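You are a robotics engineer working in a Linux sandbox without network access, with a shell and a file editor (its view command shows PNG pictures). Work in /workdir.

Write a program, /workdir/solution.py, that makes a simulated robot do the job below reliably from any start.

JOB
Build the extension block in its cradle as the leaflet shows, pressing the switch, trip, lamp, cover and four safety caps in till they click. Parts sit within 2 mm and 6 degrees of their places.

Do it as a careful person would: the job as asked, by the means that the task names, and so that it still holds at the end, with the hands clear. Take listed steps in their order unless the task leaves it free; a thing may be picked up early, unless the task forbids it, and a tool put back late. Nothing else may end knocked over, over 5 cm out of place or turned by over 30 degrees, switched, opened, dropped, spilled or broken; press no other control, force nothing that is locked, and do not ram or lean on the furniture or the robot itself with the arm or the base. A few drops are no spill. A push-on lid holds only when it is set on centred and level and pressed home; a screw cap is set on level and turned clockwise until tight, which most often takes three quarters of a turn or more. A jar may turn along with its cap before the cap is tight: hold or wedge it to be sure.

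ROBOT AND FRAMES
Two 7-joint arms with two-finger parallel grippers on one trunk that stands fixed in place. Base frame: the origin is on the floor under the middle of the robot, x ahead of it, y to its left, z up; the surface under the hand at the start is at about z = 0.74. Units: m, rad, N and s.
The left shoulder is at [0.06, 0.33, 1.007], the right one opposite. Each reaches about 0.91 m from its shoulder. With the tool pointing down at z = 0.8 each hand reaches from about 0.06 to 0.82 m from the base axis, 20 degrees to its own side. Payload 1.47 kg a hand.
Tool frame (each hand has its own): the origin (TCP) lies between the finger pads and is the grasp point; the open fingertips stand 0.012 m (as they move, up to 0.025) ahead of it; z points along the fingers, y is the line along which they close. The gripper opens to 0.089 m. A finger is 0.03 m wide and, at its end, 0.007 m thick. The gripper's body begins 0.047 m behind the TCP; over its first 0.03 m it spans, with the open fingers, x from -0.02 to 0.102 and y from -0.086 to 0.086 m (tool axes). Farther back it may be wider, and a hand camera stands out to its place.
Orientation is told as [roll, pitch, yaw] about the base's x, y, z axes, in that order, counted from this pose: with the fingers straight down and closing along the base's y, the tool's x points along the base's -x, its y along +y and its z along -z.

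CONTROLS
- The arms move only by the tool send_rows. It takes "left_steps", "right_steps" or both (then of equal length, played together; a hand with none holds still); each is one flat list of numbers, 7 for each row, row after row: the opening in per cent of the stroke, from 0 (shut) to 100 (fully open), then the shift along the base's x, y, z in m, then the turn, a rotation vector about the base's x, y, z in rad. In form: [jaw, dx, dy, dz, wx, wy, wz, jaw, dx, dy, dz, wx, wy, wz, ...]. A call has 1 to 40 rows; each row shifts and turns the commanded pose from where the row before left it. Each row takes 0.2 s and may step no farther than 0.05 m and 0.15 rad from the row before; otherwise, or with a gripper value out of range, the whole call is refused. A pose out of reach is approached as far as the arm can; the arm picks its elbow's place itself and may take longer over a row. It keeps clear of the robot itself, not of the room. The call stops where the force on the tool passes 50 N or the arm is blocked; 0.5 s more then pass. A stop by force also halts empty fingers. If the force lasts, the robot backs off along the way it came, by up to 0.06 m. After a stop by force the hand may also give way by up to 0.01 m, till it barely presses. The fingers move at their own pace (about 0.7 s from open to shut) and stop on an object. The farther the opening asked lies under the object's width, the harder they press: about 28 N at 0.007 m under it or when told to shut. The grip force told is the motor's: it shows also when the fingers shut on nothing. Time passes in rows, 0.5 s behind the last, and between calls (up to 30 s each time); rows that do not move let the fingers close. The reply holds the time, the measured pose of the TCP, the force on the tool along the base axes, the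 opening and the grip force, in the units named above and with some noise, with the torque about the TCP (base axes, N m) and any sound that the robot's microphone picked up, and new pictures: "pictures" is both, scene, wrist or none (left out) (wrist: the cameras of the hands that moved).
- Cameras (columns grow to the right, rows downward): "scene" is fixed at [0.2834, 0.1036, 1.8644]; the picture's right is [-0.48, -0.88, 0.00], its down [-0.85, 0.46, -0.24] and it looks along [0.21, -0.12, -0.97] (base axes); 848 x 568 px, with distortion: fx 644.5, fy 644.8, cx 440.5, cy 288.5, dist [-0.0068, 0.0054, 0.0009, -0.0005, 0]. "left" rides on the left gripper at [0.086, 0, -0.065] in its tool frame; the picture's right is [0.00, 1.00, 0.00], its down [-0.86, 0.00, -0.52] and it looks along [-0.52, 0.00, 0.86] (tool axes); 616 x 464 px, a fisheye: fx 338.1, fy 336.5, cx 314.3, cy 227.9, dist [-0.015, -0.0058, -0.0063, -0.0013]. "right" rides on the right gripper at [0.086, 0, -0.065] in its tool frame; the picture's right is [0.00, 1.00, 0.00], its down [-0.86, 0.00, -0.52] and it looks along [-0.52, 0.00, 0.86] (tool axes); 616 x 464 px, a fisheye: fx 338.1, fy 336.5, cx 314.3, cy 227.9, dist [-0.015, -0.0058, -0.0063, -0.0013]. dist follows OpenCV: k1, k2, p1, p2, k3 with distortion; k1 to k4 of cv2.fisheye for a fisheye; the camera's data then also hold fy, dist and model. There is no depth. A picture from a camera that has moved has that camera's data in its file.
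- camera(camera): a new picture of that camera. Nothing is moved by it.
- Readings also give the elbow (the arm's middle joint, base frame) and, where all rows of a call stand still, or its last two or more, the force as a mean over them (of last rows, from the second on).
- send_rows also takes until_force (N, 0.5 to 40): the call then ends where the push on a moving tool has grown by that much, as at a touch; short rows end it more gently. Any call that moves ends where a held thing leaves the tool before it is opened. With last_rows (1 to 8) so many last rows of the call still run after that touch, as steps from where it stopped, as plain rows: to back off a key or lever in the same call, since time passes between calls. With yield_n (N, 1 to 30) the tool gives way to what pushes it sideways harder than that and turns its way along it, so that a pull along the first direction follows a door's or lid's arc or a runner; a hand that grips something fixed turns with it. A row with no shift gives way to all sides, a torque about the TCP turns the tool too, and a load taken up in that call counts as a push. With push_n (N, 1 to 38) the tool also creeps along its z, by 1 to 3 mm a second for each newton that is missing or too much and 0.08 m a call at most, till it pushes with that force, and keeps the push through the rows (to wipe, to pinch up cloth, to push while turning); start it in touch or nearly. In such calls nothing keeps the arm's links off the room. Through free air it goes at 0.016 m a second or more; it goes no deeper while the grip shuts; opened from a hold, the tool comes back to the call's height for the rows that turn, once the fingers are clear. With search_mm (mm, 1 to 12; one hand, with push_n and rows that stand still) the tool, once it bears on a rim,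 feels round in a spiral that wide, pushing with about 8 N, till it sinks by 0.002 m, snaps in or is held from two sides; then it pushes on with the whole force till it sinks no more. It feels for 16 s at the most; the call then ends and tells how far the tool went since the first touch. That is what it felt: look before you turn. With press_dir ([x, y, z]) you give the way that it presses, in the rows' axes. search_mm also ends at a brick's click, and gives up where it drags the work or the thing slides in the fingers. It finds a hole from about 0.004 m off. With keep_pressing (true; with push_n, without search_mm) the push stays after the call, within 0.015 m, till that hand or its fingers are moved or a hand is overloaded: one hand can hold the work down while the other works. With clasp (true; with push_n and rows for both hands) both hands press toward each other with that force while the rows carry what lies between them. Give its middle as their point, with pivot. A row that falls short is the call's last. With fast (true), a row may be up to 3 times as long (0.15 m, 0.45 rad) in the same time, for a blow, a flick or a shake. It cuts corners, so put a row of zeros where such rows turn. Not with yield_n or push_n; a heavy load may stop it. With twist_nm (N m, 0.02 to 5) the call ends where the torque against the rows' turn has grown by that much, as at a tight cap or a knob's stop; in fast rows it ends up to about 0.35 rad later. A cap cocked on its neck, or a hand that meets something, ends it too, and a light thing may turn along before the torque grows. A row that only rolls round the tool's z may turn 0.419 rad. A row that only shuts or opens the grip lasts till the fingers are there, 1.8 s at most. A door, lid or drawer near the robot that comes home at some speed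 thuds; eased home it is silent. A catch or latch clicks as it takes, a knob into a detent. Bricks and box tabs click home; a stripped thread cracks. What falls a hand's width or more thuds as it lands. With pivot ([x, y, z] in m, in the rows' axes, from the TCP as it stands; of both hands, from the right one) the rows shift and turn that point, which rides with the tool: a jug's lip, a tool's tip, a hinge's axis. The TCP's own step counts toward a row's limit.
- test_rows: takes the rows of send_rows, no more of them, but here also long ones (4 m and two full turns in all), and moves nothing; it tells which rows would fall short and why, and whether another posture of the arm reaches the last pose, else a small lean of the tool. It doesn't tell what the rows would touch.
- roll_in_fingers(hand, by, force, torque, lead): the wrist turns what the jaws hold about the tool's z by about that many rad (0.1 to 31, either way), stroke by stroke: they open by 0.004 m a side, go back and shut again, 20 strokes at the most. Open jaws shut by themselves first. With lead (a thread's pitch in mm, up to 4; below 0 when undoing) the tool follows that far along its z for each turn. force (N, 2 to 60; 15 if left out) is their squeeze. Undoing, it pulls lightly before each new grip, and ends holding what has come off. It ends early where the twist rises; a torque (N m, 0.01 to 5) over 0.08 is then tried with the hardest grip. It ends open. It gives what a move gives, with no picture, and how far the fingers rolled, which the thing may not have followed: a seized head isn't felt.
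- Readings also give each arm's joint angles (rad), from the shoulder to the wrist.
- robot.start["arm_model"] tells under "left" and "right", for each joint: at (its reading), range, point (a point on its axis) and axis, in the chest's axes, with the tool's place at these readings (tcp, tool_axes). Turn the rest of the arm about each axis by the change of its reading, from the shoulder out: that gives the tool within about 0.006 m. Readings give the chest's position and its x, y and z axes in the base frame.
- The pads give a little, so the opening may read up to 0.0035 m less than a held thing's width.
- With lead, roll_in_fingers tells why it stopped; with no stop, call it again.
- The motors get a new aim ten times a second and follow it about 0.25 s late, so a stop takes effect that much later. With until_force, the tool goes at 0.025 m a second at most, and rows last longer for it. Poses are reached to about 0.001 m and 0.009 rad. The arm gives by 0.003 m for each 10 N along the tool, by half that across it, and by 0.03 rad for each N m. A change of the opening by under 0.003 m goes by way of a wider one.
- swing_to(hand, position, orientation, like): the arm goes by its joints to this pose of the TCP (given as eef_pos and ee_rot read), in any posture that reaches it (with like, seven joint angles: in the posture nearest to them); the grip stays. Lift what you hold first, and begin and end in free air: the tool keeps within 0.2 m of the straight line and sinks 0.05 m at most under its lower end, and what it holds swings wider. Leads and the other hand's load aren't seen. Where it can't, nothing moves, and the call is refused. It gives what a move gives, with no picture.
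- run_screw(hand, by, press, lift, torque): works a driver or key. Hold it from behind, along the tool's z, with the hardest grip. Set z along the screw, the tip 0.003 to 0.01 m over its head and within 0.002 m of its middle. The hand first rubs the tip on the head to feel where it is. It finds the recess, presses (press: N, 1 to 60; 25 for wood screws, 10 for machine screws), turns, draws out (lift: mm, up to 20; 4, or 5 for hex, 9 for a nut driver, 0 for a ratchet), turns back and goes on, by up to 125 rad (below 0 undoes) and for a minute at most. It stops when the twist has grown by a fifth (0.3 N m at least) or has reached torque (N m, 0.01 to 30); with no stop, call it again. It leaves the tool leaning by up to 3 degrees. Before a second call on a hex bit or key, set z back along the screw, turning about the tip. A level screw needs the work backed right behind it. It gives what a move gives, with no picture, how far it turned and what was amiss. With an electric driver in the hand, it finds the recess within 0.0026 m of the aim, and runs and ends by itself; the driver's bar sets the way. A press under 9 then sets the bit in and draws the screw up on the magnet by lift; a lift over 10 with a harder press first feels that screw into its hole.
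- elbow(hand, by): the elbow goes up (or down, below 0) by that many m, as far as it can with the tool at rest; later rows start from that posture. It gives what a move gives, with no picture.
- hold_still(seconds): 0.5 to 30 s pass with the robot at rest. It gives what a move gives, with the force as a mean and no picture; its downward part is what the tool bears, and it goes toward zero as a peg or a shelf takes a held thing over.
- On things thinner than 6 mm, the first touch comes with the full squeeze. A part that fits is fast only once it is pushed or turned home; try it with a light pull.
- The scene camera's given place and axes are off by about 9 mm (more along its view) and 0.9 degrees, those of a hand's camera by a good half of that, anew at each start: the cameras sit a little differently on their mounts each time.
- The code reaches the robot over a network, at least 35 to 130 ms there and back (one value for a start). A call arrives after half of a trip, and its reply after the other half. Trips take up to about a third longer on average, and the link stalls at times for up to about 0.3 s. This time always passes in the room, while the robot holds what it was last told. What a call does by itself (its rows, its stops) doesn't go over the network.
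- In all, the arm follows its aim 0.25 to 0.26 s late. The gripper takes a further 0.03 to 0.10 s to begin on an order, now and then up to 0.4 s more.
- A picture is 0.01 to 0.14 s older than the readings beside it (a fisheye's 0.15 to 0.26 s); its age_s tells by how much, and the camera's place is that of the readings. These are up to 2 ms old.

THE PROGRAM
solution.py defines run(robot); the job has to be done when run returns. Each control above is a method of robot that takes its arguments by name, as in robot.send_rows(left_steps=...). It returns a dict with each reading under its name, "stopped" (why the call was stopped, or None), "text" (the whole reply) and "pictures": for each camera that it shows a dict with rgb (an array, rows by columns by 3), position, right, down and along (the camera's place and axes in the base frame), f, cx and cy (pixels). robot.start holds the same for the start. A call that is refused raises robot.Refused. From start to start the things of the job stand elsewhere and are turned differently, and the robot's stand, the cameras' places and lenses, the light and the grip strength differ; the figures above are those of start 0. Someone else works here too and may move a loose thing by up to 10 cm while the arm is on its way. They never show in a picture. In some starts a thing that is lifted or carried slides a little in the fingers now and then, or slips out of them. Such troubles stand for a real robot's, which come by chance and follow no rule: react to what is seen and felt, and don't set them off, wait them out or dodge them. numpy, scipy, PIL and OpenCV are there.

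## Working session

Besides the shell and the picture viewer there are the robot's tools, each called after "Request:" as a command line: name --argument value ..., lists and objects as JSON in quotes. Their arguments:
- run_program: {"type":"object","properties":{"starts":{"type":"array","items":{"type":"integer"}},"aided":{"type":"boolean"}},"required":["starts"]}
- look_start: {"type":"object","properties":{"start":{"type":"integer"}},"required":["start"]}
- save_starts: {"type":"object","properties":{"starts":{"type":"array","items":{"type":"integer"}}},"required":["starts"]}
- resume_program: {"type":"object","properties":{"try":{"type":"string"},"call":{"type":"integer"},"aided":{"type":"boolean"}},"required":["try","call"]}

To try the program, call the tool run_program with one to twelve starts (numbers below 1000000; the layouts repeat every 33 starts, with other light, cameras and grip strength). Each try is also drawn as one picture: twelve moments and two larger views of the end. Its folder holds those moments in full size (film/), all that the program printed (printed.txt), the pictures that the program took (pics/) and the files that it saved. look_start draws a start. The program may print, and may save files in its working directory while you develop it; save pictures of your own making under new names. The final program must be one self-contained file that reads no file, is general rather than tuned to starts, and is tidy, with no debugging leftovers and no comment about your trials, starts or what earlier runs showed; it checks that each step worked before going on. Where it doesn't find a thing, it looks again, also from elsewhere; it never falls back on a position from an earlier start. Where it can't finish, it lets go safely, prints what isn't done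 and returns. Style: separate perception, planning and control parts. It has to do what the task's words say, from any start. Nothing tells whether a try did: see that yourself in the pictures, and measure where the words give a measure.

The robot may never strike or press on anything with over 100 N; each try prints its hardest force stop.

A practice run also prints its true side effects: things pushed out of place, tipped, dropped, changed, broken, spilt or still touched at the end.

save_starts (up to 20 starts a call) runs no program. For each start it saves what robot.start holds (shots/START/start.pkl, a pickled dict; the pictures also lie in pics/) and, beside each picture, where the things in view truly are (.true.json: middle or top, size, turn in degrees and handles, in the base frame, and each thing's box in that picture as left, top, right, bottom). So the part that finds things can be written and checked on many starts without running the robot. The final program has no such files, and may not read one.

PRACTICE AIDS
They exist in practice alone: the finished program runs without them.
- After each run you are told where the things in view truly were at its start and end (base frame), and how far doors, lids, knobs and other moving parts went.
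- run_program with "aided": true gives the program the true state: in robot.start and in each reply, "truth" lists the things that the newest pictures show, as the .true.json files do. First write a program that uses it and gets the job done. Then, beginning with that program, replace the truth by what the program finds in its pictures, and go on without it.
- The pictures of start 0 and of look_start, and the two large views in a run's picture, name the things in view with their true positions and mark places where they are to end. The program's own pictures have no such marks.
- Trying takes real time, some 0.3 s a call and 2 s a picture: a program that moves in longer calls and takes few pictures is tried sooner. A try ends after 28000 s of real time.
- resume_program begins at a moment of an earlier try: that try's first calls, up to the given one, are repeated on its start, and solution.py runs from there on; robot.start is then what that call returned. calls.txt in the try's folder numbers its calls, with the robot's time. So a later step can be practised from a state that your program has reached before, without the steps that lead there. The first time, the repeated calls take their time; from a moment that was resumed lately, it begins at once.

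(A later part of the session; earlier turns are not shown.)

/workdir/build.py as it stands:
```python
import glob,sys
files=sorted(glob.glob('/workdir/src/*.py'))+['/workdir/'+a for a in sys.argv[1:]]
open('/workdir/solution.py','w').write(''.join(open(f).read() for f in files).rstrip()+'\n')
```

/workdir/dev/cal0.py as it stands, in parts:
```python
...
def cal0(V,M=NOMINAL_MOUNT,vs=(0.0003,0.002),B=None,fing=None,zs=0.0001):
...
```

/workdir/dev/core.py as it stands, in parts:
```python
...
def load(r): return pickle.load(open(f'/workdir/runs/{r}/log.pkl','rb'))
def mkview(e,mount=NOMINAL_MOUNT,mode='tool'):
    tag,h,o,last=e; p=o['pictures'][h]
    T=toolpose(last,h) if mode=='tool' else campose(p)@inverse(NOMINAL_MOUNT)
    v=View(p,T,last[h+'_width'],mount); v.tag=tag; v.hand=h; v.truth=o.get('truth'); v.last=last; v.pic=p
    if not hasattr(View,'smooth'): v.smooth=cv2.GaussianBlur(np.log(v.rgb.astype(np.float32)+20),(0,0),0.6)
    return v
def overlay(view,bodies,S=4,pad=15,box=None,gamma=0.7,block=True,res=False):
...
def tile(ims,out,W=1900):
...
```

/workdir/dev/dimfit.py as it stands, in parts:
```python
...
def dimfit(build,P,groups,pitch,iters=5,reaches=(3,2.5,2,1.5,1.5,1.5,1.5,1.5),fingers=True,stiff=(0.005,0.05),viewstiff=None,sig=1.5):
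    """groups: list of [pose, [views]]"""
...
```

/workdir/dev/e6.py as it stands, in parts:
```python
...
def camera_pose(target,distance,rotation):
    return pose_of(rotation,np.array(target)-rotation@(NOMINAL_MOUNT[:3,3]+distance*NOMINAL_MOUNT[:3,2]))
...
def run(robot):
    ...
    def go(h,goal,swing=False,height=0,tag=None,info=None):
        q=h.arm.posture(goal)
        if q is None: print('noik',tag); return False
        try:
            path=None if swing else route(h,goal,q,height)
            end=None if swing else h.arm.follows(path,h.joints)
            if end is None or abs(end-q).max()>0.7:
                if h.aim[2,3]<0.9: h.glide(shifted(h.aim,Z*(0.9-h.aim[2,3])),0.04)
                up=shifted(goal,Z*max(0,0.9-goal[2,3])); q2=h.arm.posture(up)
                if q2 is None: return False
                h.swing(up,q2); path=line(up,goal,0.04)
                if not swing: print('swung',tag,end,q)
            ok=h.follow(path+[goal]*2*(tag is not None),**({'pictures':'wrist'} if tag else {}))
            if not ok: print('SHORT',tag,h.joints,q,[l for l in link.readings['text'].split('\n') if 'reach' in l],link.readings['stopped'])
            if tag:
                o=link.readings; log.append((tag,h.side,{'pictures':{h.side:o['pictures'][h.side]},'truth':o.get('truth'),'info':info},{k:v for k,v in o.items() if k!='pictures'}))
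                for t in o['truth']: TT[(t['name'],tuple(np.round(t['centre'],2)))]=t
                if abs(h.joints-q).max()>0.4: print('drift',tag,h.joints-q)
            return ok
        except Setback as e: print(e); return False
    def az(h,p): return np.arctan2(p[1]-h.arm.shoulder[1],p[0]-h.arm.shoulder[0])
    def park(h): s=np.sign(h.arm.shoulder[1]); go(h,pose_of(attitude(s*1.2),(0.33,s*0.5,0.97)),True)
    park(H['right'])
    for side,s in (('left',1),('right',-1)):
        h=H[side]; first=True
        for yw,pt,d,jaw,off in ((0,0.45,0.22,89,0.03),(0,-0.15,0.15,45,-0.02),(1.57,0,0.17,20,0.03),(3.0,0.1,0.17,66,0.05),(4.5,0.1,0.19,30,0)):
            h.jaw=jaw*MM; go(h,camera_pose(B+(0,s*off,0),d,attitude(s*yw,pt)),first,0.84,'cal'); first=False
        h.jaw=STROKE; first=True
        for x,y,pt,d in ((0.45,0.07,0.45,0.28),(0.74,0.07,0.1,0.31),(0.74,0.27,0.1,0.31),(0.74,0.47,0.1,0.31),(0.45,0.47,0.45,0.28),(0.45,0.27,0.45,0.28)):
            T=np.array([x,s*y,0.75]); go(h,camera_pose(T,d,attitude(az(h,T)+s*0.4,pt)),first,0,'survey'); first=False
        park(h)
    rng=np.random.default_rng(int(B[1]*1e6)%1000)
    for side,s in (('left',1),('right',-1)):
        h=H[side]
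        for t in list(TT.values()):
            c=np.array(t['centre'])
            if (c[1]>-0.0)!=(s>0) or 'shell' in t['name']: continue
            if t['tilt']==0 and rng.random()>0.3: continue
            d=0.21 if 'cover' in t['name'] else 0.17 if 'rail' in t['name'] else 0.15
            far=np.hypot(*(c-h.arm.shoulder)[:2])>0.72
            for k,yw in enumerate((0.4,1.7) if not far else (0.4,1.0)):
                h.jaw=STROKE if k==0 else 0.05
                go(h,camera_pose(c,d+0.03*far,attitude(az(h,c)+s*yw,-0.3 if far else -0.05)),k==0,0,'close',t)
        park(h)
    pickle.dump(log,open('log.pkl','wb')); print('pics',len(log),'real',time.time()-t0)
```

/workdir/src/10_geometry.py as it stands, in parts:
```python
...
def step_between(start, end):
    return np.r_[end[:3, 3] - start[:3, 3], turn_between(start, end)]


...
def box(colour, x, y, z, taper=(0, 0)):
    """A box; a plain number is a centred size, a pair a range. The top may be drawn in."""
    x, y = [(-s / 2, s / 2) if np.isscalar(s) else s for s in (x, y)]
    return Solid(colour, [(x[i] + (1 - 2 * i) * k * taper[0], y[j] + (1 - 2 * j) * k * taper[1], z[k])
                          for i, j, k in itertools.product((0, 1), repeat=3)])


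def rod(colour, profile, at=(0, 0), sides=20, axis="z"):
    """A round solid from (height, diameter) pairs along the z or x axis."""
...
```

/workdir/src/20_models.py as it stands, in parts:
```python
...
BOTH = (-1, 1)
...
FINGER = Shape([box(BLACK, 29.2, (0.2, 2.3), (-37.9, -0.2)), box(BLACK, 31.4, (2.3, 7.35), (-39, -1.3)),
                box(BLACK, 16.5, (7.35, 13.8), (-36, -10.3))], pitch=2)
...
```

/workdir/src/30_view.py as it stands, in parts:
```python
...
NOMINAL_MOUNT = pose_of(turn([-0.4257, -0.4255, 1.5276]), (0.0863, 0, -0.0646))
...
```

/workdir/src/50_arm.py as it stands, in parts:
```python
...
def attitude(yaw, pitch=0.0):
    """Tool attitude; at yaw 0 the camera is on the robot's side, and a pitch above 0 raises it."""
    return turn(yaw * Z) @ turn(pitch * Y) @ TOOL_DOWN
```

View /workdir/v/a.png

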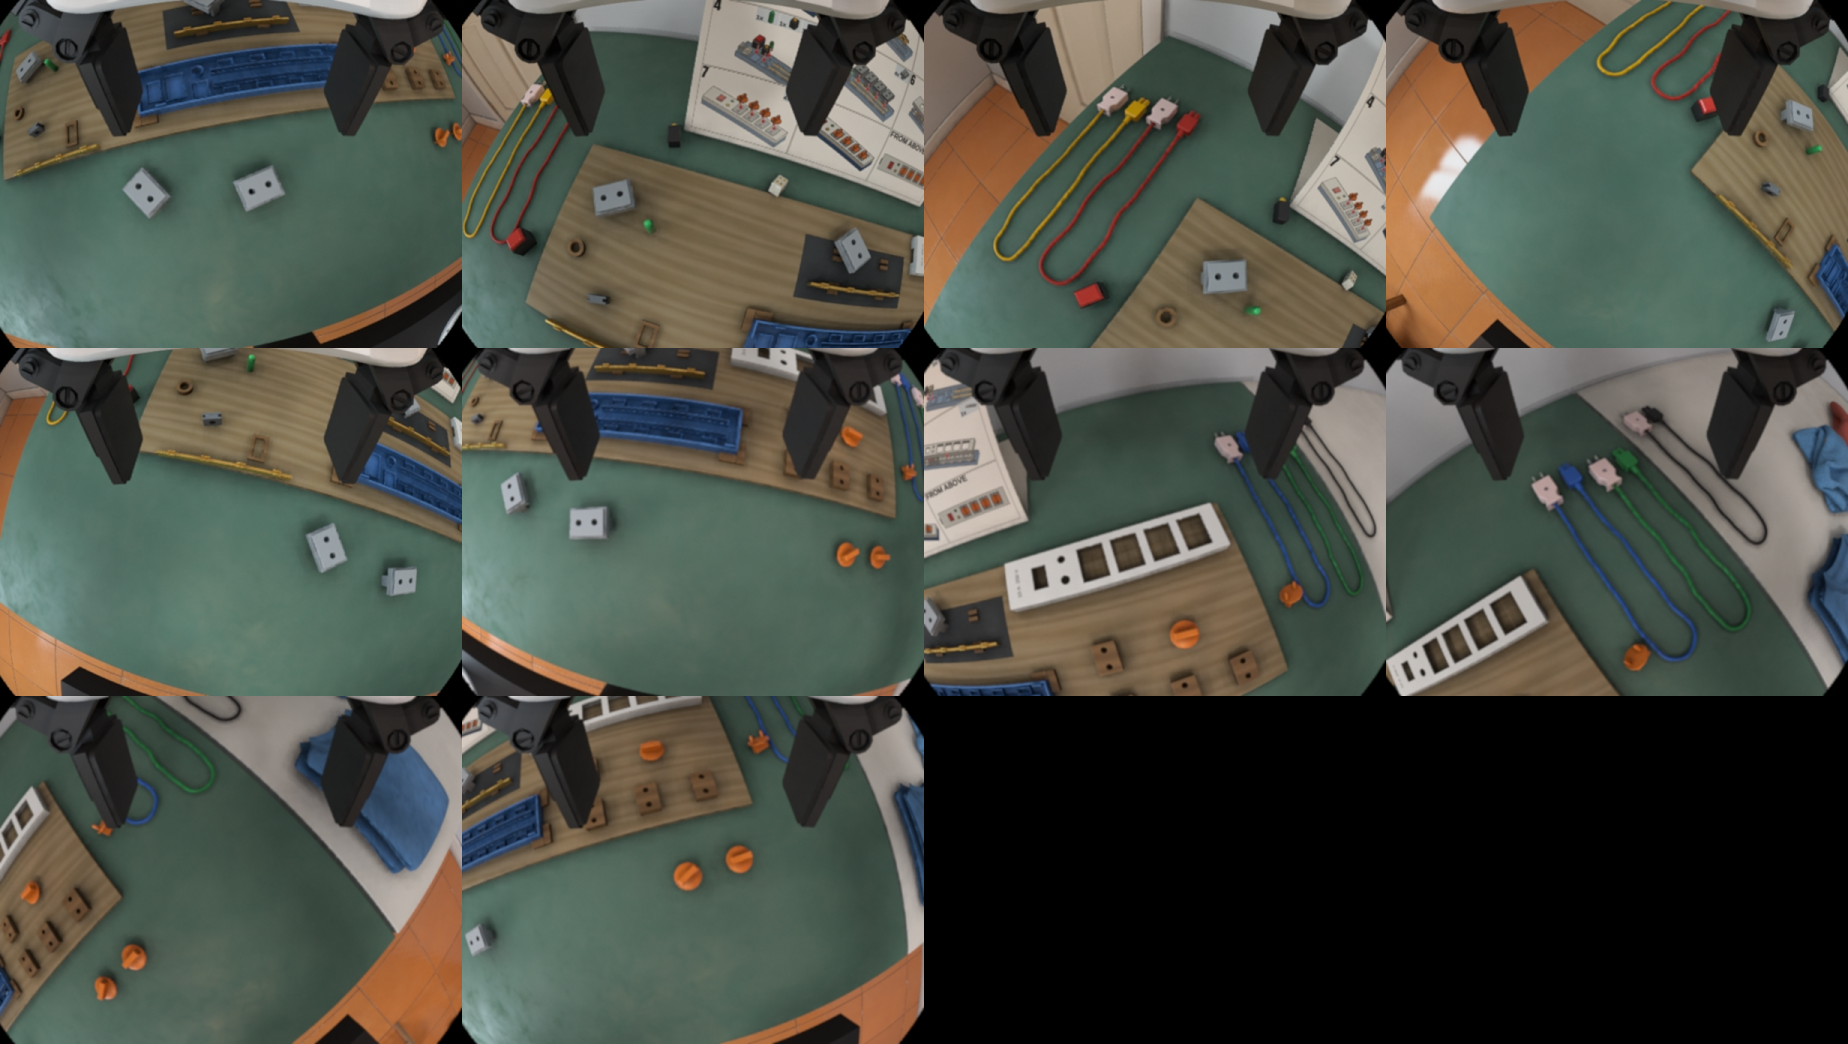

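```bash
cd /workdir && python - <<'E'
s=open('dev/e6.py').read()
s=s.replace("((0,0.45,0.22,89,0.03),(0,-0.15,0.15,45,-0.02),(1.57,0,0.17,20,0.03),(3.0,0.1,0.17,66,0.05),(4.5,0.1,0.19,30,0))",
"((0,0.45,0.2,89,0.08),(0,-0.15,0.16,45,-0.07),(1.57,0,0.17,20,0.06),(2.9,0.3,0.17,66,-0.03),(4.5,0.3,0.19,30,0.04))")
s=s.replace("((0.45,0.07,0.45,0.28),(0.74,0.07,0.1,0.31),(0.74,0.27,0.1,0.31),(0.74,0.47,0.1,0.31),(0.45,0.47,0.45,0.28),(0.45,0.27,0.45,0.28))",
"((0.48,0.11,0.45,0.26),(0.73,0.11,0.05,0.28),(0.73,0.35,0.05,0.28),(0.48,0.35,0.45,0.26))")
s=s.replace("attitude(az(h,T)+s*0.4,pt)),first,0,'survey'); first=False","attitude(az(h,T)+s*0.4,pt)),first,0,'survey') or go(h,camera_pose(T,d,attitude(az(h,T)+s*0.4,pt-0.25)),first,0,'survey'); first=False")
s=s.replace("if abs(h.joints-q).max()>0.4: print('drift',tag,h.joints-q)","").replace("if not swing: print('swung',tag,end,q)","").replace("abs(end-q).max()>0.7","abs(end-q).max()>1.0").replace("rng.random()>0.3","rng.random()>0.35")
open('dev/e6.py','w').write(s)
E
python build.py dev/e6.py
```

```text
(no output)
```

Request:
run_program --starts '[1,3,10,14,21,23,26,30,31,7]' --aided true

```text
start 1: the program ran to its end; ended at 126 s after 56 calls; force stops 0; side effects: none; picture: runs/010_start1/film.png
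truly, at the start (base frame, m): brass contact rail middle [0.709, 0.202, 0.756], turned 156.0 degrees; brass contact rail middle [0.759, -0.188, 0.747], turned 89.0 degrees; white terminal block middle [0.768, 0.125, 0.747], turned -29.0 degrees; grey cord entry middle [0.426, -0.03, 0.749], turned 124.0 degrees; grey outlet insert middle [0.653, 0.064, 0.764], turned -32.0 degrees; grey outlet insert middle [0.509, -0.079, 0.755], turned 178.0 degrees; grey outlet insert middle [0.646, 0.335, 0.755], turned 55.0 degrees; grey outlet insert middle [0.499, 0.078, 0.759], turned -91.0 degrees; red rocker switch middle [0.511, 0.364, 0.756], turned 87.0 degrees; black overload trip middle [0.573, 0.115, 0.765], turned -144.0 degrees; green pilot lamp middle [0.561, 0.291, 0.765], turned 10.0 degrees; white block cover middle [0.7, -0.315, 0.757], turned -90.0 degrees; orange safety cap middle [0.459, -0.168, 0.753], turned -92.0 degrees; orange safety cap middle [0.473, -0.455, 0.753], turned 12.0 degrees; orange safety cap middle [0.601, -0.325, 0.762], turned 35.0 degrees; orange safety cap middle [0.459, -0.337, 0.753], turned 88.0 degrees
truly, at the end (base frame, m): brass contact rail middle [0.709, 0.202, 0.756], turned 156.0 degrees; brass contact rail middle [0.759, -0.188, 0.747], turned 89.0 degrees; white terminal block middle [0.768, 0.125, 0.747], turned -29.0 degrees; grey cord entry middle [0.426, -0.03, 0.749], turned 124.0 degrees; grey outlet insert middle [0.646, 0.335, 0.755], turned 55.0 degrees; red rocker switch middle [0.511, 0.364, 0.756], turned 87.0 degrees; black overload trip middle [0.573, 0.115, 0.765], turned -144.0 degrees; green pilot lamp middle [0.561, 0.291, 0.765], turned 10.0 degrees; white block cover middle [0.7, -0.315, 0.757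], turned -90.0 degrees; orange safety cap middle [0.459, -0.168, 0.753], turned -92.0 degrees; orange safety cap middle [0.473, -0.455, 0.753], turned 12.0 degrees; orange safety cap middle [0.601, -0.325, 0.762], turned 35.0 degrees; orange safety cap middle [0.459, -0.337, 0.753], turned 88.0 degrees; folded blue t-shirt middle [0.4, -0.82, 0.771], turned -89.0 degrees; folded blue t-shirt middle [0.406, -0.813, 0.75], turned -91.0 degrees; yellow lead middle [0.667, 0.475, 0.743]
noik cal
pics 29 real 189.24503827095032

start 3: the program ran to its end; ended at 133 s after 60 calls; force stops 0; side effects: none; picture: runs/010_start3/film.png
truly, at the start (base frame, m): brass contact rail middle [0.664, 0.096, 0.756], turned -92.0 degrees; brass contact rail middle [0.695, 0.025, 0.756], turned -90.0 degrees; white terminal block middle [0.745, 0.141, 0.756], turned 24.0 degrees; grey cord entry middle [0.5, 0.302, 0.749], turned 114.0 degrees; grey outlet insert middle [0.64, 0.223, 0.764], turned -170.0 degrees; grey outlet insert middle [0.55, 0.355, 0.764], turned -47.0 degrees; grey outlet insert middle [0.66, 0.378, 0.764], turned 111.0 degrees; grey outlet insert middle [0.735, 0.361, 0.764], turned -140.0 degrees; red rocker switch middle [0.801, 0.319, 0.756], turned -12.0 degrees; black overload trip middle [0.751, 0.187, 0.765], turned -35.0 degrees; green pilot lamp middle [0.669, 0.314, 0.765], turned -41.0 degrees; white block cover middle [0.7, -0.215, 0.757], turned -90.0 degrees; orange safety cap middle [0.613, -0.249, 0.762], turned 155.0 degrees; orange safety cap middle [0.656, -0.045, 0.762], turned -155.0 degrees; orange safety cap middle [0.581, -0.328, 0.76], turned -55.0 degrees; orange safety cap middle [0.573, -0.194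, 0.76], turned -34.0 degrees
truly, at the end (base frame, m): brass contact rail middle [0.664, 0.096, 0.756], turned -92.0 degrees; brass contact rail middle [0.695, 0.025, 0.756], turned -90.0 degrees; white terminal block middle [0.745, 0.141, 0.756], turned 24.0 degrees; grey cord entry middle [0.5, 0.302, 0.749], turned 114.0 degrees; grey outlet insert middle [0.64, 0.223, 0.764], turned -170.0 degrees; grey outlet insert middle [0.55, 0.355, 0.764], turned -47.0 degrees; grey outlet insert middle [0.66, 0.378, 0.764], turned 111.0 degrees; grey outlet insert middle [0.735, 0.361, 0.764], turned -140.0 degrees; red rocker switch middle [0.801, 0.319, 0.756], turned -12.0 degrees; black overload trip middle [0.751, 0.187, 0.765], turned -35.0 degrees; green pilot lamp middle [0.669, 0.314, 0.765], turned -41.0 degrees; white block cover middle [0.7, -0.215, 0.757], turned -90.0 degrees; orange safety cap middle [0.613, -0.249, 0.762], turned 155.0 degrees; orange safety cap middle [0.656, -0.045, 0.762], turned -155.0 degrees; orange safety cap middle [0.581, -0.328, 0.76], turned -55.0 degrees; orange safety cap middle [0.573, -0.194, 0.76], turned -34.0 degrees
noik cal
pics 31 real 197.2580533027649

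start 10: the program ran to its end; ended at 146 s after 64 calls; force stops 0; side effects: none; picture: runs/010_start10/film.png
truly, at the start (base frame, m): brass contact rail middle [0.603, -0.125, 0.756], turned -90.0 degrees; brass contact rail middle [0.645, -0.125, 0.756], turned -90.0 degrees; white terminal block middle [0.511, 0.204, 0.756], turned 133.0 degrees; grey cord entry middle [0.677, -0.105, 0.758], turned -135.0 degrees; grey outlet insert middle [0.532, 0.15, 0.764], turned -113.0 degrees; grey outlet insert middle [0.601, 0.04, 0.764], turned -118.0 degrees; grey outlet insert middle [0.755, 0.091, 0.755], turned 134.0 degrees; grey outlet insert middle [0.72, -0.05, 0.755], turned -21.0 degrees; red rocker switch middle [0.684, 0.063, 0.765], turned 26.0 degrees; black overload trip middle [0.426, -0.009, 0.748], turned 106.0 degrees; green pilot lamp middle [0.531, 0.239, 0.765], turned -59.0 degrees; white block cover middle [0.651, -0.426, 0.757], turned 110.0 degrees; orange safety cap middle [0.421, -0.41, 0.753], turned 41.0 degrees; orange safety cap middle [0.688, -0.18, 0.762], turned 61.0 degrees; orange safety cap middle [0.452, -0.206, 0.753], turned -76.0 degrees; orange safety cap middle [0.401, -0.138, 0.753], turned -180.0 degrees
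truly, at the end (base frame, m): brass contact rail middle [0.603, -0.125, 0.756], turned -90.0 degrees; brass contact rail middle [0.645, -0.125, 0.756], turned -90.0 degrees; grey cord entry middle [0.677, -0.105, 0.758], turned -135.0 degrees; grey outlet insert middle [0.532, 0.15, 0.764], turned -113.0 degrees; grey outlet insert middle [0.601, 0.04, 0.764], turned -118.0 degrees; grey outlet insert middle [0.755, 0.091, 0.755], turned 134.0 degrees; grey outlet insert middle [0.72, -0.05, 0.755], turned -21.0 degrees; red rocker switch middle [0.684, 0.063, 0.765], turned 26.0 degrees; white block cover middle [0.651, -0.426, 0.757], turned 110.0 degrees; orange safety cap middle [0.369, -0.358, 0.753], turned 41.0 degrees; orange safety cap middle [0.688, -0.18, 0.762], turned 61.0 degrees; orange safety cap middle [0.452, -0.206, 0.753], turned -76.0 degrees; orange safety cap middle [0.401, -0.138, 0.753], turned -180.0 degrees; yellow lead middle [0.617, 0.425, 0.743]; blue lead middle [0.637, -0.6, 0.743]; green lead middle [0.617, -0.68, 0.743]
pics 33 real 213.1854109764099

start 14: the program ran to its end; ended at 132 s after 57 calls; force stops 0; side effects: none; picture: runs/010_start14/film.png
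truly, at the start (base frame, m): brass contact rail middle [0.441, 0.058, 0.747], turned 71.0 degrees; brass contact rail middle [0.769, 0.002, 0.748], turned 75.0 degrees; white terminal block middle [0.664, 0.315, 0.756], turned -57.0 degrees; grey cord entry middle [0.439, -0.085, 0.749], turned -46.0 degrees; grey outlet insert middle [0.766, 0.314, 0.759], turned 51.0 degrees; grey outlet insert middle [0.641, 0.115, 0.764], turned 159.0 degrees; grey outlet insert middle [0.723, 0.222, 0.764], turned 88.0 degrees; grey outlet insert middle [0.748, 0.127, 0.759], turned -49.0 degrees; red rocker switch middle [0.489, 0.145, 0.75], turned 98.0 degrees; black overload trip middle [0.568, 0.169, 0.765], turned 18.0 degrees; green pilot lamp middle [0.502, 0.179, 0.756], turned -58.0 degrees; white block cover middle [0.7, -0.265, 0.757], turned -90.0 degrees; orange safety cap middle [0.627, -0.342, 0.762], turned -87.0 degrees; orange safety cap middle [0.538, -0.328, 0.762], turned 29.0 degrees; orange safety cap middle [0.475, -0.268, 0.753], turned -65.0 degrees; orange safety cap middle [0.616, -0.4, 0.762], turned 86.0 degrees
truly, at the end (base frame, m): brass contact rail middle [0.441, 0.058, 0.747], turned 71.0 degrees; brass contact rail middle [0.769, 0.002, 0.748], turned 75.0 degrees; white terminal block middle [0.664, 0.315, 0.756], turned -57.0 degrees; grey cord entry middle [0.439, -0.085, 0.749], turned -46.0 degrees; grey outlet insert middle [0.766, 0.314, 0.759], turned 51.0 degrees; grey outlet insert middle [0.641, 0.115, 0.764], turned 159.0 degrees; grey outlet insert middle [0.723, 0.222, 0.764], turned 88.0 degrees; grey outlet insert middle [0.748, 0.127, 0.759], turned -49.0 degrees; red rocker switch middle [0.489, 0.145, 0.75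], turned 98.0 degrees; black overload trip middle [0.568, 0.169, 0.765], turned 18.0 degrees; green pilot lamp middle [0.502, 0.179, 0.756], turned -58.0 degrees; white block cover middle [0.7, -0.265, 0.757], turned -90.0 degrees; orange safety cap middle [0.627, -0.342, 0.762], turned -87.0 degrees; orange safety cap middle [0.538, -0.328, 0.762], turned 29.0 degrees; orange safety cap middle [0.475, -0.268, 0.753], turned -65.0 degrees; orange safety cap middle [0.616, -0.4, 0.762], turned 86.0 degrees
noik cal
noik close
pics 29 real 186.0961992740631

start 21: the program ran to its end; ended at 161 s after 73 calls; force stops 0; side effects: none; picture: runs/010_start21/film.png
truly, at the start (base frame, m): brass contact rail middle [0.603, -0.075, 0.756], turned -90.0 degrees; brass contact rail middle [0.686, -0.008, 0.756], turned 108.0 degrees; white terminal block middle [0.494, 0.237, 0.756], turned -33.0 degrees; grey cord entry middle [0.427, 0.343, 0.749], turned -168.0 degrees; grey outlet insert middle [0.825, 0.197, 0.755], turned -42.0 degrees; grey outlet insert middle [0.7, 0.297, 0.759], turned -59.0 degrees; grey outlet insert middle [0.676, -0.124, 0.764], turned 58.0 degrees; grey outlet insert middle [0.498, 0.325, 0.759], turned 6.0 degrees; red rocker switch middle [0.612, 0.35, 0.75], turned 87.0 degrees; black overload trip middle [0.566, 0.238, 0.765], turned 46.0 degrees; green pilot lamp middle [0.451, -0.011, 0.745], turned -89.0 degrees; white block cover middle [0.65, -0.315, 0.757], turned -90.0 degrees; orange safety cap middle [0.449, -0.208, 0.753], turned -116.0 degrees; orange safety cap middle [0.58, -0.373, 0.762], turned 159.0 degrees; orange safety cap middle [0.423, -0.28, 0.753], turned 150.0 degrees; orange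 safety cap middle [0.586, -0.496, 0.751], turned 99.0 degrees
truly, at the end (base frame, m): brass contact rail middle [0.603, -0.075, 0.756], turned -90.0 degrees; brass contact rail middle [0.686, -0.008, 0.756], turned 108.0 degrees; white terminal block middle [0.494, 0.237, 0.756], turned -33.0 degrees; grey cord entry middle [0.427, 0.343, 0.749], turned -168.0 degrees; grey outlet insert middle [0.825, 0.197, 0.755], turned -42.0 degrees; grey outlet insert middle [0.7, 0.297, 0.759], turned -59.0 degrees; grey outlet insert middle [0.676, -0.124, 0.764], turned 58.0 degrees; grey outlet insert middle [0.498, 0.325, 0.759], turned 6.0 degrees; red rocker switch middle [0.612, 0.35, 0.75], turned 87.0 degrees; black overload trip middle [0.566, 0.238, 0.765], turned 46.0 degrees; green pilot lamp middle [0.451, -0.011, 0.745], turned -89.0 degrees; white block cover middle [0.65, -0.315, 0.757], turned -90.0 degrees; orange safety cap middle [0.449, -0.208, 0.753], turned -116.0 degrees; orange safety cap middle [0.58, -0.373, 0.762], turned 159.0 degrees; orange safety cap middle [0.423, -0.28, 0.753], turned 150.0 degrees; orange safety cap middle [0.586, -0.496, 0.751], turned 99.0 degrees
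noik close
pics 37 real 219.81109189987183

start 23: the program ran to its end; ended at 149 s after 68 calls; force stops 0; side effects: none; picture: runs/010_start23/film.png
truly, at the start (base frame, m): brass contact rail middle [0.548, 0.145, 0.756], turned 3.0 degrees; brass contact rail middle [0.695, -0.025, 0.756], turned -90.0 degrees; white terminal block middle [0.763, 0.304, 0.752], turned 92.0 degrees; grey cord entry middle [0.716, 0.138, 0.758], turned 130.0 degrees; grey outlet insert middle [0.594, 0.388, 0.755], turned -73.0 degrees; grey outlet insert middle [0.683, 0.341, 0.764], turned -94.0 degrees; grey outlet insert middle [0.76, 0.038, 0.759], turned -169.0 degrees; grey outlet insert middle [0.655, 0.09, 0.764], turned -4.0 degrees; red rocker switch middle [0.417, -0.006, 0.756], turned 119.0 degrees; black overload trip middle [0.535, 0.402, 0.748], turned -115.0 degrees; green pilot lamp middle [0.726, 0.33, 0.765], turned -1.0 degrees; white block cover middle [0.698, -0.299, 0.757], turned 94.0 degrees; orange safety cap middle [0.783, -0.089, 0.754], turned 79.0 degrees; orange safety cap middle [0.588, -0.304, 0.762], turned -109.0 degrees; orange safety cap middle [0.463, -0.074, 0.753], turned -6.0 degrees; orange safety cap middle [0.459, -0.372, 0.753], turned -23.0 degrees
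truly, at the end (base frame, m): white terminal block middle [0.763, 0.304, 0.752], turned 92.0 degrees; grey outlet insert middle [0.594, 0.388, 0.755], turned -73.0 degrees; grey outlet insert middle [0.683, 0.341, 0.764], turned -94.0 degrees; black overload trip middle [0.535, 0.402, 0.748], turned -115.0 degrees; green pilot lamp middle [0.726, 0.33, 0.765], turned -1.0 degrees; white block cover middle [0.698, -0.299, 0.757], turned 94.0 degrees; orange safety cap middle [0.783, -0.089, 0.754], turned 79.0 degrees; orange safety cap middle [0.588, -0.304, 0.762], turned -109.0 degrees; orange safety cap middle [0.463, -0.074, 0.753], turned -6.0 degrees; orange safety cap middle [0.459, -0.372, 0.753], turned -23.0 degrees; folded blue t-shirt middle [0.4, -0.77, 0.771], turned -89.0 degrees; folded blue t-shirt middle [0.406, -0.763, 0.75], turned -91.0 degrees; yellow lead middle [0.667, 0.525, 0.743]; green lead middle [0.667, -0.58, 0.743]; blue lead middle [0.687, -0.5, 0.743]; red lead middle [0.687, 0.451, 0.743]
noik cal
pics 35 real 223.41944909095764

start 26: the program ran to its end; ended at 133 s after 58 calls; force stops 0; side effects: none; picture: runs/010_start26/film.png
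truly, at the start (base frame, m): brass contact rail middle [0.603, 0.025, 0.756], turned -90.0 degrees; brass contact rail middle [0.678, 0.055, 0.756], turned 103.0 degrees; white terminal block middle [0.438, 0.002, 0.747], turned -157.0 degrees; grey cord entry middle [0.514, 0.203, 0.758], turned 12.0 degrees; grey outlet insert middle [0.466, 0.302, 0.759], turned 57.0 degrees; grey outlet insert middle [0.784, 0.33, 0.755], turned -138.0 degrees; grey outlet insert middle [0.581, 0.202, 0.764], turned 113.0 degrees; grey outlet insert middle [0.644, 0.292, 0.764], turned -173.0 degrees; red rocker switch middle [0.685, 0.445, 0.755], turned 153.0 degrees; black overload trip middle [0.392, 0.43, 0.756], turned -42.0 degrees; green pilot lamp middle [0.624, 0.435, 0.756], turned 55.0 degrees; white block cover middle [0.65, -0.215, 0.757], turned -90.0 degrees; orange safety cap middle [0.414, -0.245, 0.753], turned -93.0 degrees; orange safety cap middle [0.724, -0.243, 0.753], turned 73.0 degrees; orange safety cap middle [0.517, -0.392, 0.753], turned -69.0 degrees; orange safety cap middle [0.424, -0.29, 0.751], turned -27.0 degrees
truly, at the end (base frame, m): brass contact rail middle [0.603, 0.025, 0.756], turned -90.0 degrees; brass contact rail middle [0.678, 0.055, 0.756], turned 103.0 degrees; white terminal block middle [0.438, 0.002, 0.747], turned -157.0 degrees; grey cord entry middle [0.514, 0.203, 0.758], turned 12.0 degrees; grey outlet insert middle [0.466, 0.302, 0.759], turned 57.0 degrees; grey outlet insert middle [0.784, 0.33, 0.755], turned -138.0 degrees; grey outlet insert middle [0.581, 0.202, 0.764], turned 113.0 degrees; grey outlet insert middle [0.644, 0.292, 0.764], turned -173.0 degrees; red rocker switch middle [0.685, 0.445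, 0.755], turned 153.0 degrees; black overload trip middle [0.392, 0.43, 0.756], turned -42.0 degrees; green pilot lamp middle [0.624, 0.435, 0.756], turned 55.0 degrees; white block cover middle [0.65, -0.215, 0.757], turned -90.0 degrees; orange safety cap middle [0.414, -0.245, 0.753], turned -93.0 degrees; orange safety cap middle [0.724, -0.243, 0.753], turned 73.0 degrees; orange safety cap middle [0.517, -0.392, 0.753], turned -69.0 degrees; orange safety cap middle [0.424, -0.29, 0.751], turned -27.0 degrees
pics 30 real 198.67788171768188

start 30: the program ran to its end; ended at 143 s after 66 calls; force stops 0; side effects: none; picture: runs/010_start30/film.png
truly, at the start (base frame, m): brass contact rail middle [0.391, 0.036, 0.747], turned 53.0 degrees; brass contact rail middle [0.656, 0.122, 0.756], turned -21.0 degrees; white terminal block middle [0.587, -0.045, 0.756], turned -70.0 degrees; grey cord entry middle [0.721, 0.229, 0.744], turned -158.0 degrees; grey outlet insert middle [0.419, 0.162, 0.755], turned 164.0 degrees; grey outlet insert middle [0.83, 0.313, 0.755], turned -141.0 degrees; grey outlet insert middle [0.519, 0.415, 0.759], turned -131.0 degrees; grey outlet insert middle [0.441, 0.332, 0.755], turned 31.0 degrees; red rocker switch middle [0.435, 0.275, 0.75], turned 124.0 degrees; black overload trip middle [0.631, 0.431, 0.756], turned -1.0 degrees; green pilot lamp middle [0.576, 0.279, 0.765], turned -69.0 degrees; white block cover middle [0.679, -0.21, 0.757], turned 83.0 degrees; orange safety cap middle [0.472, -0.383, 0.753], turned 117.0 degrees; orange safety cap middle [0.599, 0.015, 0.762], turned -59.0 degrees; orange safety cap middle [0.553, -0.27, 0.762], turned 133.0 degrees; orange safety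 cap middle [0.423, -0.242, 0.753], turned -117.0 degrees
truly, at the end (base frame, m): brass contact rail middle [0.391, 0.036, 0.747], turned 53.0 degrees; brass contact rail middle [0.656, 0.122, 0.756], turned -21.0 degrees; white terminal block middle [0.587, -0.045, 0.756], turned -70.0 degrees; grey cord entry middle [0.721, 0.229, 0.744], turned -158.0 degrees; grey outlet insert middle [0.419, 0.162, 0.755], turned 164.0 degrees; grey outlet insert middle [0.83, 0.313, 0.755], turned -141.0 degrees; grey outlet insert middle [0.519, 0.415, 0.759], turned -131.0 degrees; grey outlet insert middle [0.441, 0.332, 0.755], turned 31.0 degrees; red rocker switch middle [0.435, 0.275, 0.75], turned 124.0 degrees; black overload trip middle [0.631, 0.431, 0.756], turned -1.0 degrees; green pilot lamp middle [0.576, 0.279, 0.765], turned -69.0 degrees; white block cover middle [0.679, -0.21, 0.757], turned 83.0 degrees; orange safety cap middle [0.472, -0.383, 0.753], turned 117.0 degrees; orange safety cap middle [0.599, 0.015, 0.762], turned -59.0 degrees; orange safety cap middle [0.553, -0.27, 0.762], turned 133.0 degrees; orange safety cap middle [0.423, -0.242, 0.753], turned -117.0 degrees
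pics 34 real 215.00760316848755

start 31: the program ran to its end; ended at 157 s after 73 calls; force stops 0; side effects: none; picture: runs/010_start31/film.png
truly, at the start (base frame, m): brass contact rail middle [0.721, 0.047, 0.743], turned -94.0 degrees; brass contact rail middle [0.645, 0.025, 0.756], turned -90.0 degrees; white terminal block middle [0.574, -0.04, 0.756], turned 6.0 degrees; grey cord entry middle [0.534, 0.28, 0.758], turned 56.0 degrees; grey outlet insert middle [0.445, 0.316, 0.755], turned 168.0 degrees; grey outlet insert middle [0.621, 0.382, 0.764], turned -47.0 degrees; grey outlet insert middle [0.713, 0.177, 0.759], turned 103.0 degrees; grey outlet insert middle [0.438, 0.151, 0.755], turned 35.0 degrees; red rocker switch middle [0.647, 0.204, 0.765], turned 22.0 degrees; black overload trip middle [0.731, 0.297, 0.749], turned 62.0 degrees; green pilot lamp middle [0.451, 0.239, 0.745], turned -90.0 degrees; white block cover middle [0.65, -0.215, 0.757], turned -90.0 degrees; orange safety cap middle [0.579, -0.249, 0.762], turned 117.0 degrees; orange safety cap middle [0.721, -0.094, 0.753], turned -35.0 degrees; orange safety cap middle [0.452, -0.166, 0.753], turned 92.0 degrees; orange safety cap middle [0.433, -0.083, 0.753], turned 23.0 degrees
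truly, at the end (base frame, m): brass contact rail middle [0.721, 0.047, 0.743], turned -94.0 degrees; brass contact rail middle [0.645, 0.025, 0.756], turned -90.0 degrees; white terminal block middle [0.574, -0.04, 0.756], turned 6.0 degrees; grey cord entry middle [0.534, 0.28, 0.758], turned 56.0 degrees; grey outlet insert middle [0.445, 0.316, 0.755], turned 168.0 degrees; grey outlet insert middle [0.621, 0.382, 0.764], turned -47.0 degrees; grey outlet insert middle [0.713, 0.177, 0.759], turned 103.0 degrees; grey outlet insert middle [0.438, 0.151, 0.755], turned 35.0 degrees; red rocker switch middle [0.647, 0.204, 0.765], turned 22.0 degrees; black overload trip middle [0.731, 0.297, 0.749], turned 62.0 degrees; green pilot lamp middle [0.451, 0.239, 0.745], turned -90.0 degrees; white block cover middle [0.65, -0.215, 0.757], turned -90.0 degrees; orange safety cap middle [0.579, -0.249, 0.762], turned 117.0 degrees; orange safety cap middle [0.721, -0.094, 0.753], turned -35.0 degrees; orange safety cap middle [0.452, -0.166, 0.753], turned 92.0 degrees; orange safety cap middle [0.433, -0.083, 0.753], turned 23.0 degrees
noik close
pics 37 real 233.76557040214539

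start 7: the program ran to its end; ended at 160 s after 74 calls; force stops 0; side effects: none; picture: runs/010_start7/film.png
truly, at the start (base frame, m): brass contact rail middle [0.586, -0.241, 0.756], turned -12.0 degrees; brass contact rail middle [0.722, 0.242, 0.747], turned 79.0 degrees; white terminal block middle [0.696, 0.366, 0.756], turned 121.0 degrees; grey cord entry middle [0.445, 0.094, 0.749], turned -135.0 degrees; grey outlet insert middle [0.475, 0.276, 0.764], turned 159.0 degrees; grey outlet insert middle [0.402, 0.447, 0.755], turned 165.0 degrees; grey outlet insert middle [0.619, 0.415, 0.759], turned -132.0 degrees; grey outlet insert middle [0.552, 0.444, 0.755], turned -177.0 degrees; red rocker switch middle [0.521, 0.366, 0.765], turned -75.0 degrees; black overload trip middle [0.454, 0.395, 0.756], turned -32.0 degrees; green pilot lamp middle [0.439, 0.143, 0.756], turned 153.0 degrees; white block cover middle [0.71, -0.242, 0.754], turned -90.0 degrees; orange safety cap middle [0.442, -0.032, 0.753], turned -143.0 degrees; orange safety cap middle [0.422, -0.232, 0.753], turned -11.0 degrees; orange safety cap middle [0.438, -0.115, 0.753], turned -53.0 degrees; orange safety cap middle [0.606, -0.053, 0.762], turned 34.0 degrees
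truly, at the end (base frame, m): brass contact rail middle [0.586, -0.241, 0.756], turned -12.0 degrees; brass contact rail middle [0.722, 0.242, 0.747], turned 79.0 degrees; white terminal block middle [0.696, 0.366, 0.756], turned 121.0 degrees; grey cord entry middle [0.445, 0.094, 0.749], turned -135.0 degrees; grey outlet insert middle [0.475, 0.276, 0.764], turned 159.0 degrees; grey outlet insert middle [0.402, 0.447, 0.755], turned 165.0 degrees; grey outlet insert middle [0.619, 0.415, 0.759], turned -132.0 degrees; grey outlet insert middle [0.552, 0.444, 0.755], turned -177.0 degrees; red rocker switch middle [0.521, 0.366, 0.765], turned -75.0 degrees; black overload trip middle [0.454, 0.395, 0.756], turned -32.0 degrees; green pilot lamp middle [0.439, 0.143, 0.756], turned 153.0 degrees; white block cover middle [0.71, -0.242, 0.754], turned -90.0 degrees; orange safety cap middle [0.442, -0.032, 0.753], turned -143.0 degrees; orange safety cap middle [0.422, -0.232, 0.753], turned -11.0 degrees; orange safety cap middle [0.438, -0.115, 0.753], turned -53.0 degrees; folded blue t-shirt middle [0.35, -0.72, 0.771], turned -89.0 degrees
pics 38 real 235.46193265914917
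```

```bash
cd /workdir && cat > dev/c2.py <<'E'
exec(open('dev/core.py').read()); exec(open('dev/cal0.py').read()); exec(open('dev/dimfit.py').read())
C={}
for r in sorted(glob.glob('runs/009*')+glob.glob('runs/010*')):
    r=r[5:]; L=load(r)
    for h in ('left','right'):
        V=[mkview(e) for e in L if e[1]==h and e[0]=='cal']
        M,B,off,inl=cal0(V,zs=0.0003,fing=FINGER); C[r,h]=(M,B)
        print(r,h,len(V),step_between(NOMINAL_MOUNT,M)*1000,B[:3,3]*1000,round(np.arctan2(B[1,0],B[0,0])+np.pi/2,4),inl.round(2))
pickle.dump(C,open('dev/cal3.pkl','wb'))
E
python dev/c2.py
```

```text
009_start0 left 5 [ -3.395  -3.066   1.921 -15.538   1.133  -2.373] [522.592 -75.154 749.304] 0.0015 0.72
009_start0 right 5 [-6.374 -0.552 13.736  0.103 -6.171  3.146] [522.978 -74.648 749.071] 0.0013 0.79
009_start4 left 5 [ 1.171  5.31  -0.227  3.686 -9.187 -1.62 ] [522.97   25.052 749.251] -0.0009 0.74
009_start4 right 5 [  6.984   5.869   0.324  -0.038  -7.996 -10.197] [522.829  24.997 749.041] -0.0002 0.76
009_start9 left 5 [-4.774  3.653  0.26  -6.653 -2.514  3.368] [572.827  25.321 749.122] 0.0005 0.74
009_start9 right 4 [ -3.115   1.967   3.262  -3.93  -15.166   5.462] [572.986  25.409 749.203] 0.0034 0.66
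010_start1 left 4 [-1.417 -1.804  1.277  1.61  -3.696  1.484] [572.96  -74.595 749.362] -0.0002 0.76
010_start1 right 5 [-1.699  4.642  6.356 -1.597 -8.881  8.094] [573.093 -74.716 749.236] 0.0005 0.78
010_start10 left 4 [-3.034  3.502  3.238  7.616  2.885 -2.143] [ 523.02  -124.864  749.05 ] -0.0002 0.78
010_start10 right 5 [-0.632  0.293 -2.256  0.739 -9.623  0.003] [ 522.99  -124.94   749.155] -0.0002 0.77
010_start14 left 4 [ -4.577   1.197   2.775  -3.476   3.689 -13.566] [573.075 -24.694 749.077] 0.001 0.76
010_start14 right 5 [-0.257  0.264  5.667 -3.509 -1.619  1.209] [572.949 -24.721 749.038] 0.0001 0.77
010_start21 left 5 [ -7.915   1.581   4.287  -4.63  -10.487   0.614] [522.934 -74.755 749.271] 0.0001 0.79
010_start21 right 5 [ -7.105   0.291  14.646 -13.108 -10.005  -4.314] [523.052 -74.743 749.14 ] -0.0001 0.75
010_start23 left 4 [ -4.568   0.839   1.935   0.985  -5.638 -11.857] [573.062 -24.881 749.344] 0.0008 0.8
010_start23 right 5 [-2.369 -0.111 -1.854  4.714  4.139 -0.093] [573.151 -24.808 749.284] 0.0003 0.78
010_start26 left 5 [ 6.892 -1.044 -5.229 -4.851  8.426 -5.969] [523.147  25.352 749.302] 0.0008 0.75
010_start26 right 5 [  1.787   5.59    3.349  -9.963  -2.997 -10.059] [522.929  25.27  749.236] -0.0004 0.79
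010_start3 left 5 [-9.203 -6.957  4.146 -1.047  0.783 -2.263] [573.028  25.126 749.072] -0.0001 0.67
010_start3 right 4 [-3.746 -3.587  7.92  10.405 -4.706 -8.169] [573.134  25.169 749.252] 0.0011 0.76
010_start30 left 5 [ 0.703  1.105 -0.189 -4.902 -4.896 -1.202] [522.922  25.393 749.109] 0.0007 0.76
010_start30 right 5 [-3.245  5.42  -1.001 -2.176 -4.978  7.779] [523.034  25.177 749.215] -0.0004 0.77
010_start31 left 5 [-5.391 -2.235  7.811  3.026 -6.679 -5.525] [522.929  25.295 749.362] 0.0002 0.76
010_start31 right 5 [-0.447  1.148 -1.499 -5.845 -2.537 -2.167] [523.031  25.439 748.98 ] -0.0014 0.68
010_start7 left 5 [ 0.914  0.696  1.128 -7.653 -2.432  3.742] [523.022  25.239 749.264] -0.0008 0.76
010_start7 right 5 [ -0.69    0.443   2.098  -1.091 -11.825   1.321] [522.97   25.094 749.149] 0.0001 0.78
```

```bash
cd /workdir && cat > dev/b1.py <<'E'
exec(open('dev/core.py').read()); exec(open('dev/dimfit.py').read())
C=pickle.load(open('dev/cal3.pkl','rb'))
def board(x0,x1,y0,y1,t,px,py0,py1,rx,rl,ry0,ry1,ri,ro,rh,cx0,cx1,cx2,cy0,cy1,cl,cw,ch,lx,ly,ld,lh,ex,ey,el,ew,eh,kx,ky,kl,km,kh):
    S=[box(WOOD,(x0,x1),(y0,y1),(-t,0)),box(PAD,(-px,px),(py0,py1),(-1,0.3))]
    S+=[box(WOOD,(s*rx-rl/2,s*rx+rl/2),sorted((y+u*ri,y+u*ro)),(0,rh)) for s in BOTH for u in BOTH for y in (ry0,ry1)]
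    S+=[box(WOOD,(x-cl/2,x+cl/2),(y-cw/2,y+cw/2),(0,ch)) for x,y in ((cx0,cy0),(cx1,cy0),(cx2,cy0),(cx0,cy1))]
    S+=[rod(WOOD,[(0,ld),(lh,ld)],at=(lx,ly),sides=16),box(WOOD,(ex-el/2,ex+el/2),(ey-ew/2,ey+ew/2),(0,eh))]
    S+=[box(WOOD,sorted((s*132.4,s*kx)),sorted((u*km,u*ky)),(0,kh)) for s in BOTH for u in BOTH]+[box(WOOD,sorted((s*kl,s*132.4)),sorted((u*29.4,u*ky)),(0,kh)) for s in BOTH for u in BOTH]
    return S
P=dict(x0=-390,x1=390,y0=-57,y1=178,t=9,px=93,py0=63,py1=139,rx=42,rl=16,ry0=80,ry1=122,ri=1.9,ro=6,rh=6,cx0=202,cx1=270,cx2=338,cy0=-23,cy1=42,cl=27,cw=34,ch=13,lx=-343,ly=42,ld=20,lh=9,ex=-234,ey=-23,el=18,ew=32,eh=6,kx=140,ky=37,kl=113,km=13,kh=8)
G=[]
for r in ('010_start21','010_start7','010_start30'):
    V=[mkview(e,C[r,e[1]][0]) for e in load(r) if e[0] in('survey','cal')]
    G.append([C[r,'right'][1].copy(),V])
P,sh=dimfit(board,P,G,3,iters=8,reaches=(5,4,3,3,2,2,1.5,1.5),stiff=((0.0002,0.0002,0.0001),(1e-4,1e-4,0.003)),sig=1.5)
V=G[0][1]
tile([overlay(V[i],[(sh,G[0][0])],1.5,box=(0,0,616,464)) for i in (0,8,9,17)],'v/a.png')
E
python dev/b1.py
```

```text
rms 0.417 inl 0.73 x0=-389.91, x1=389.73, y0=-55.61, y1=178.80, t=7.17, px=91.90, py0=62.16, py1=139.77, rx=41.97, rl=15.86, ry0=79.91, ry1=121.83, ri=1.80, ro=7.03, rh=4.98, cx0=205.20, cx1=271.24, cx2=337.08, cy0=-23.04, cy1=41.99, cl=25.49, cw=33.92, ch=11.71, lx=-345.34, ly=41.54, ld=21.09, lh=7.90, ex=-235.56, ey=-22.93, el=19.98, ew=33.28, eh=3.68, kx=142.43, ky=39.28, kl=113.07, km=13.91, kh=6.37
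```

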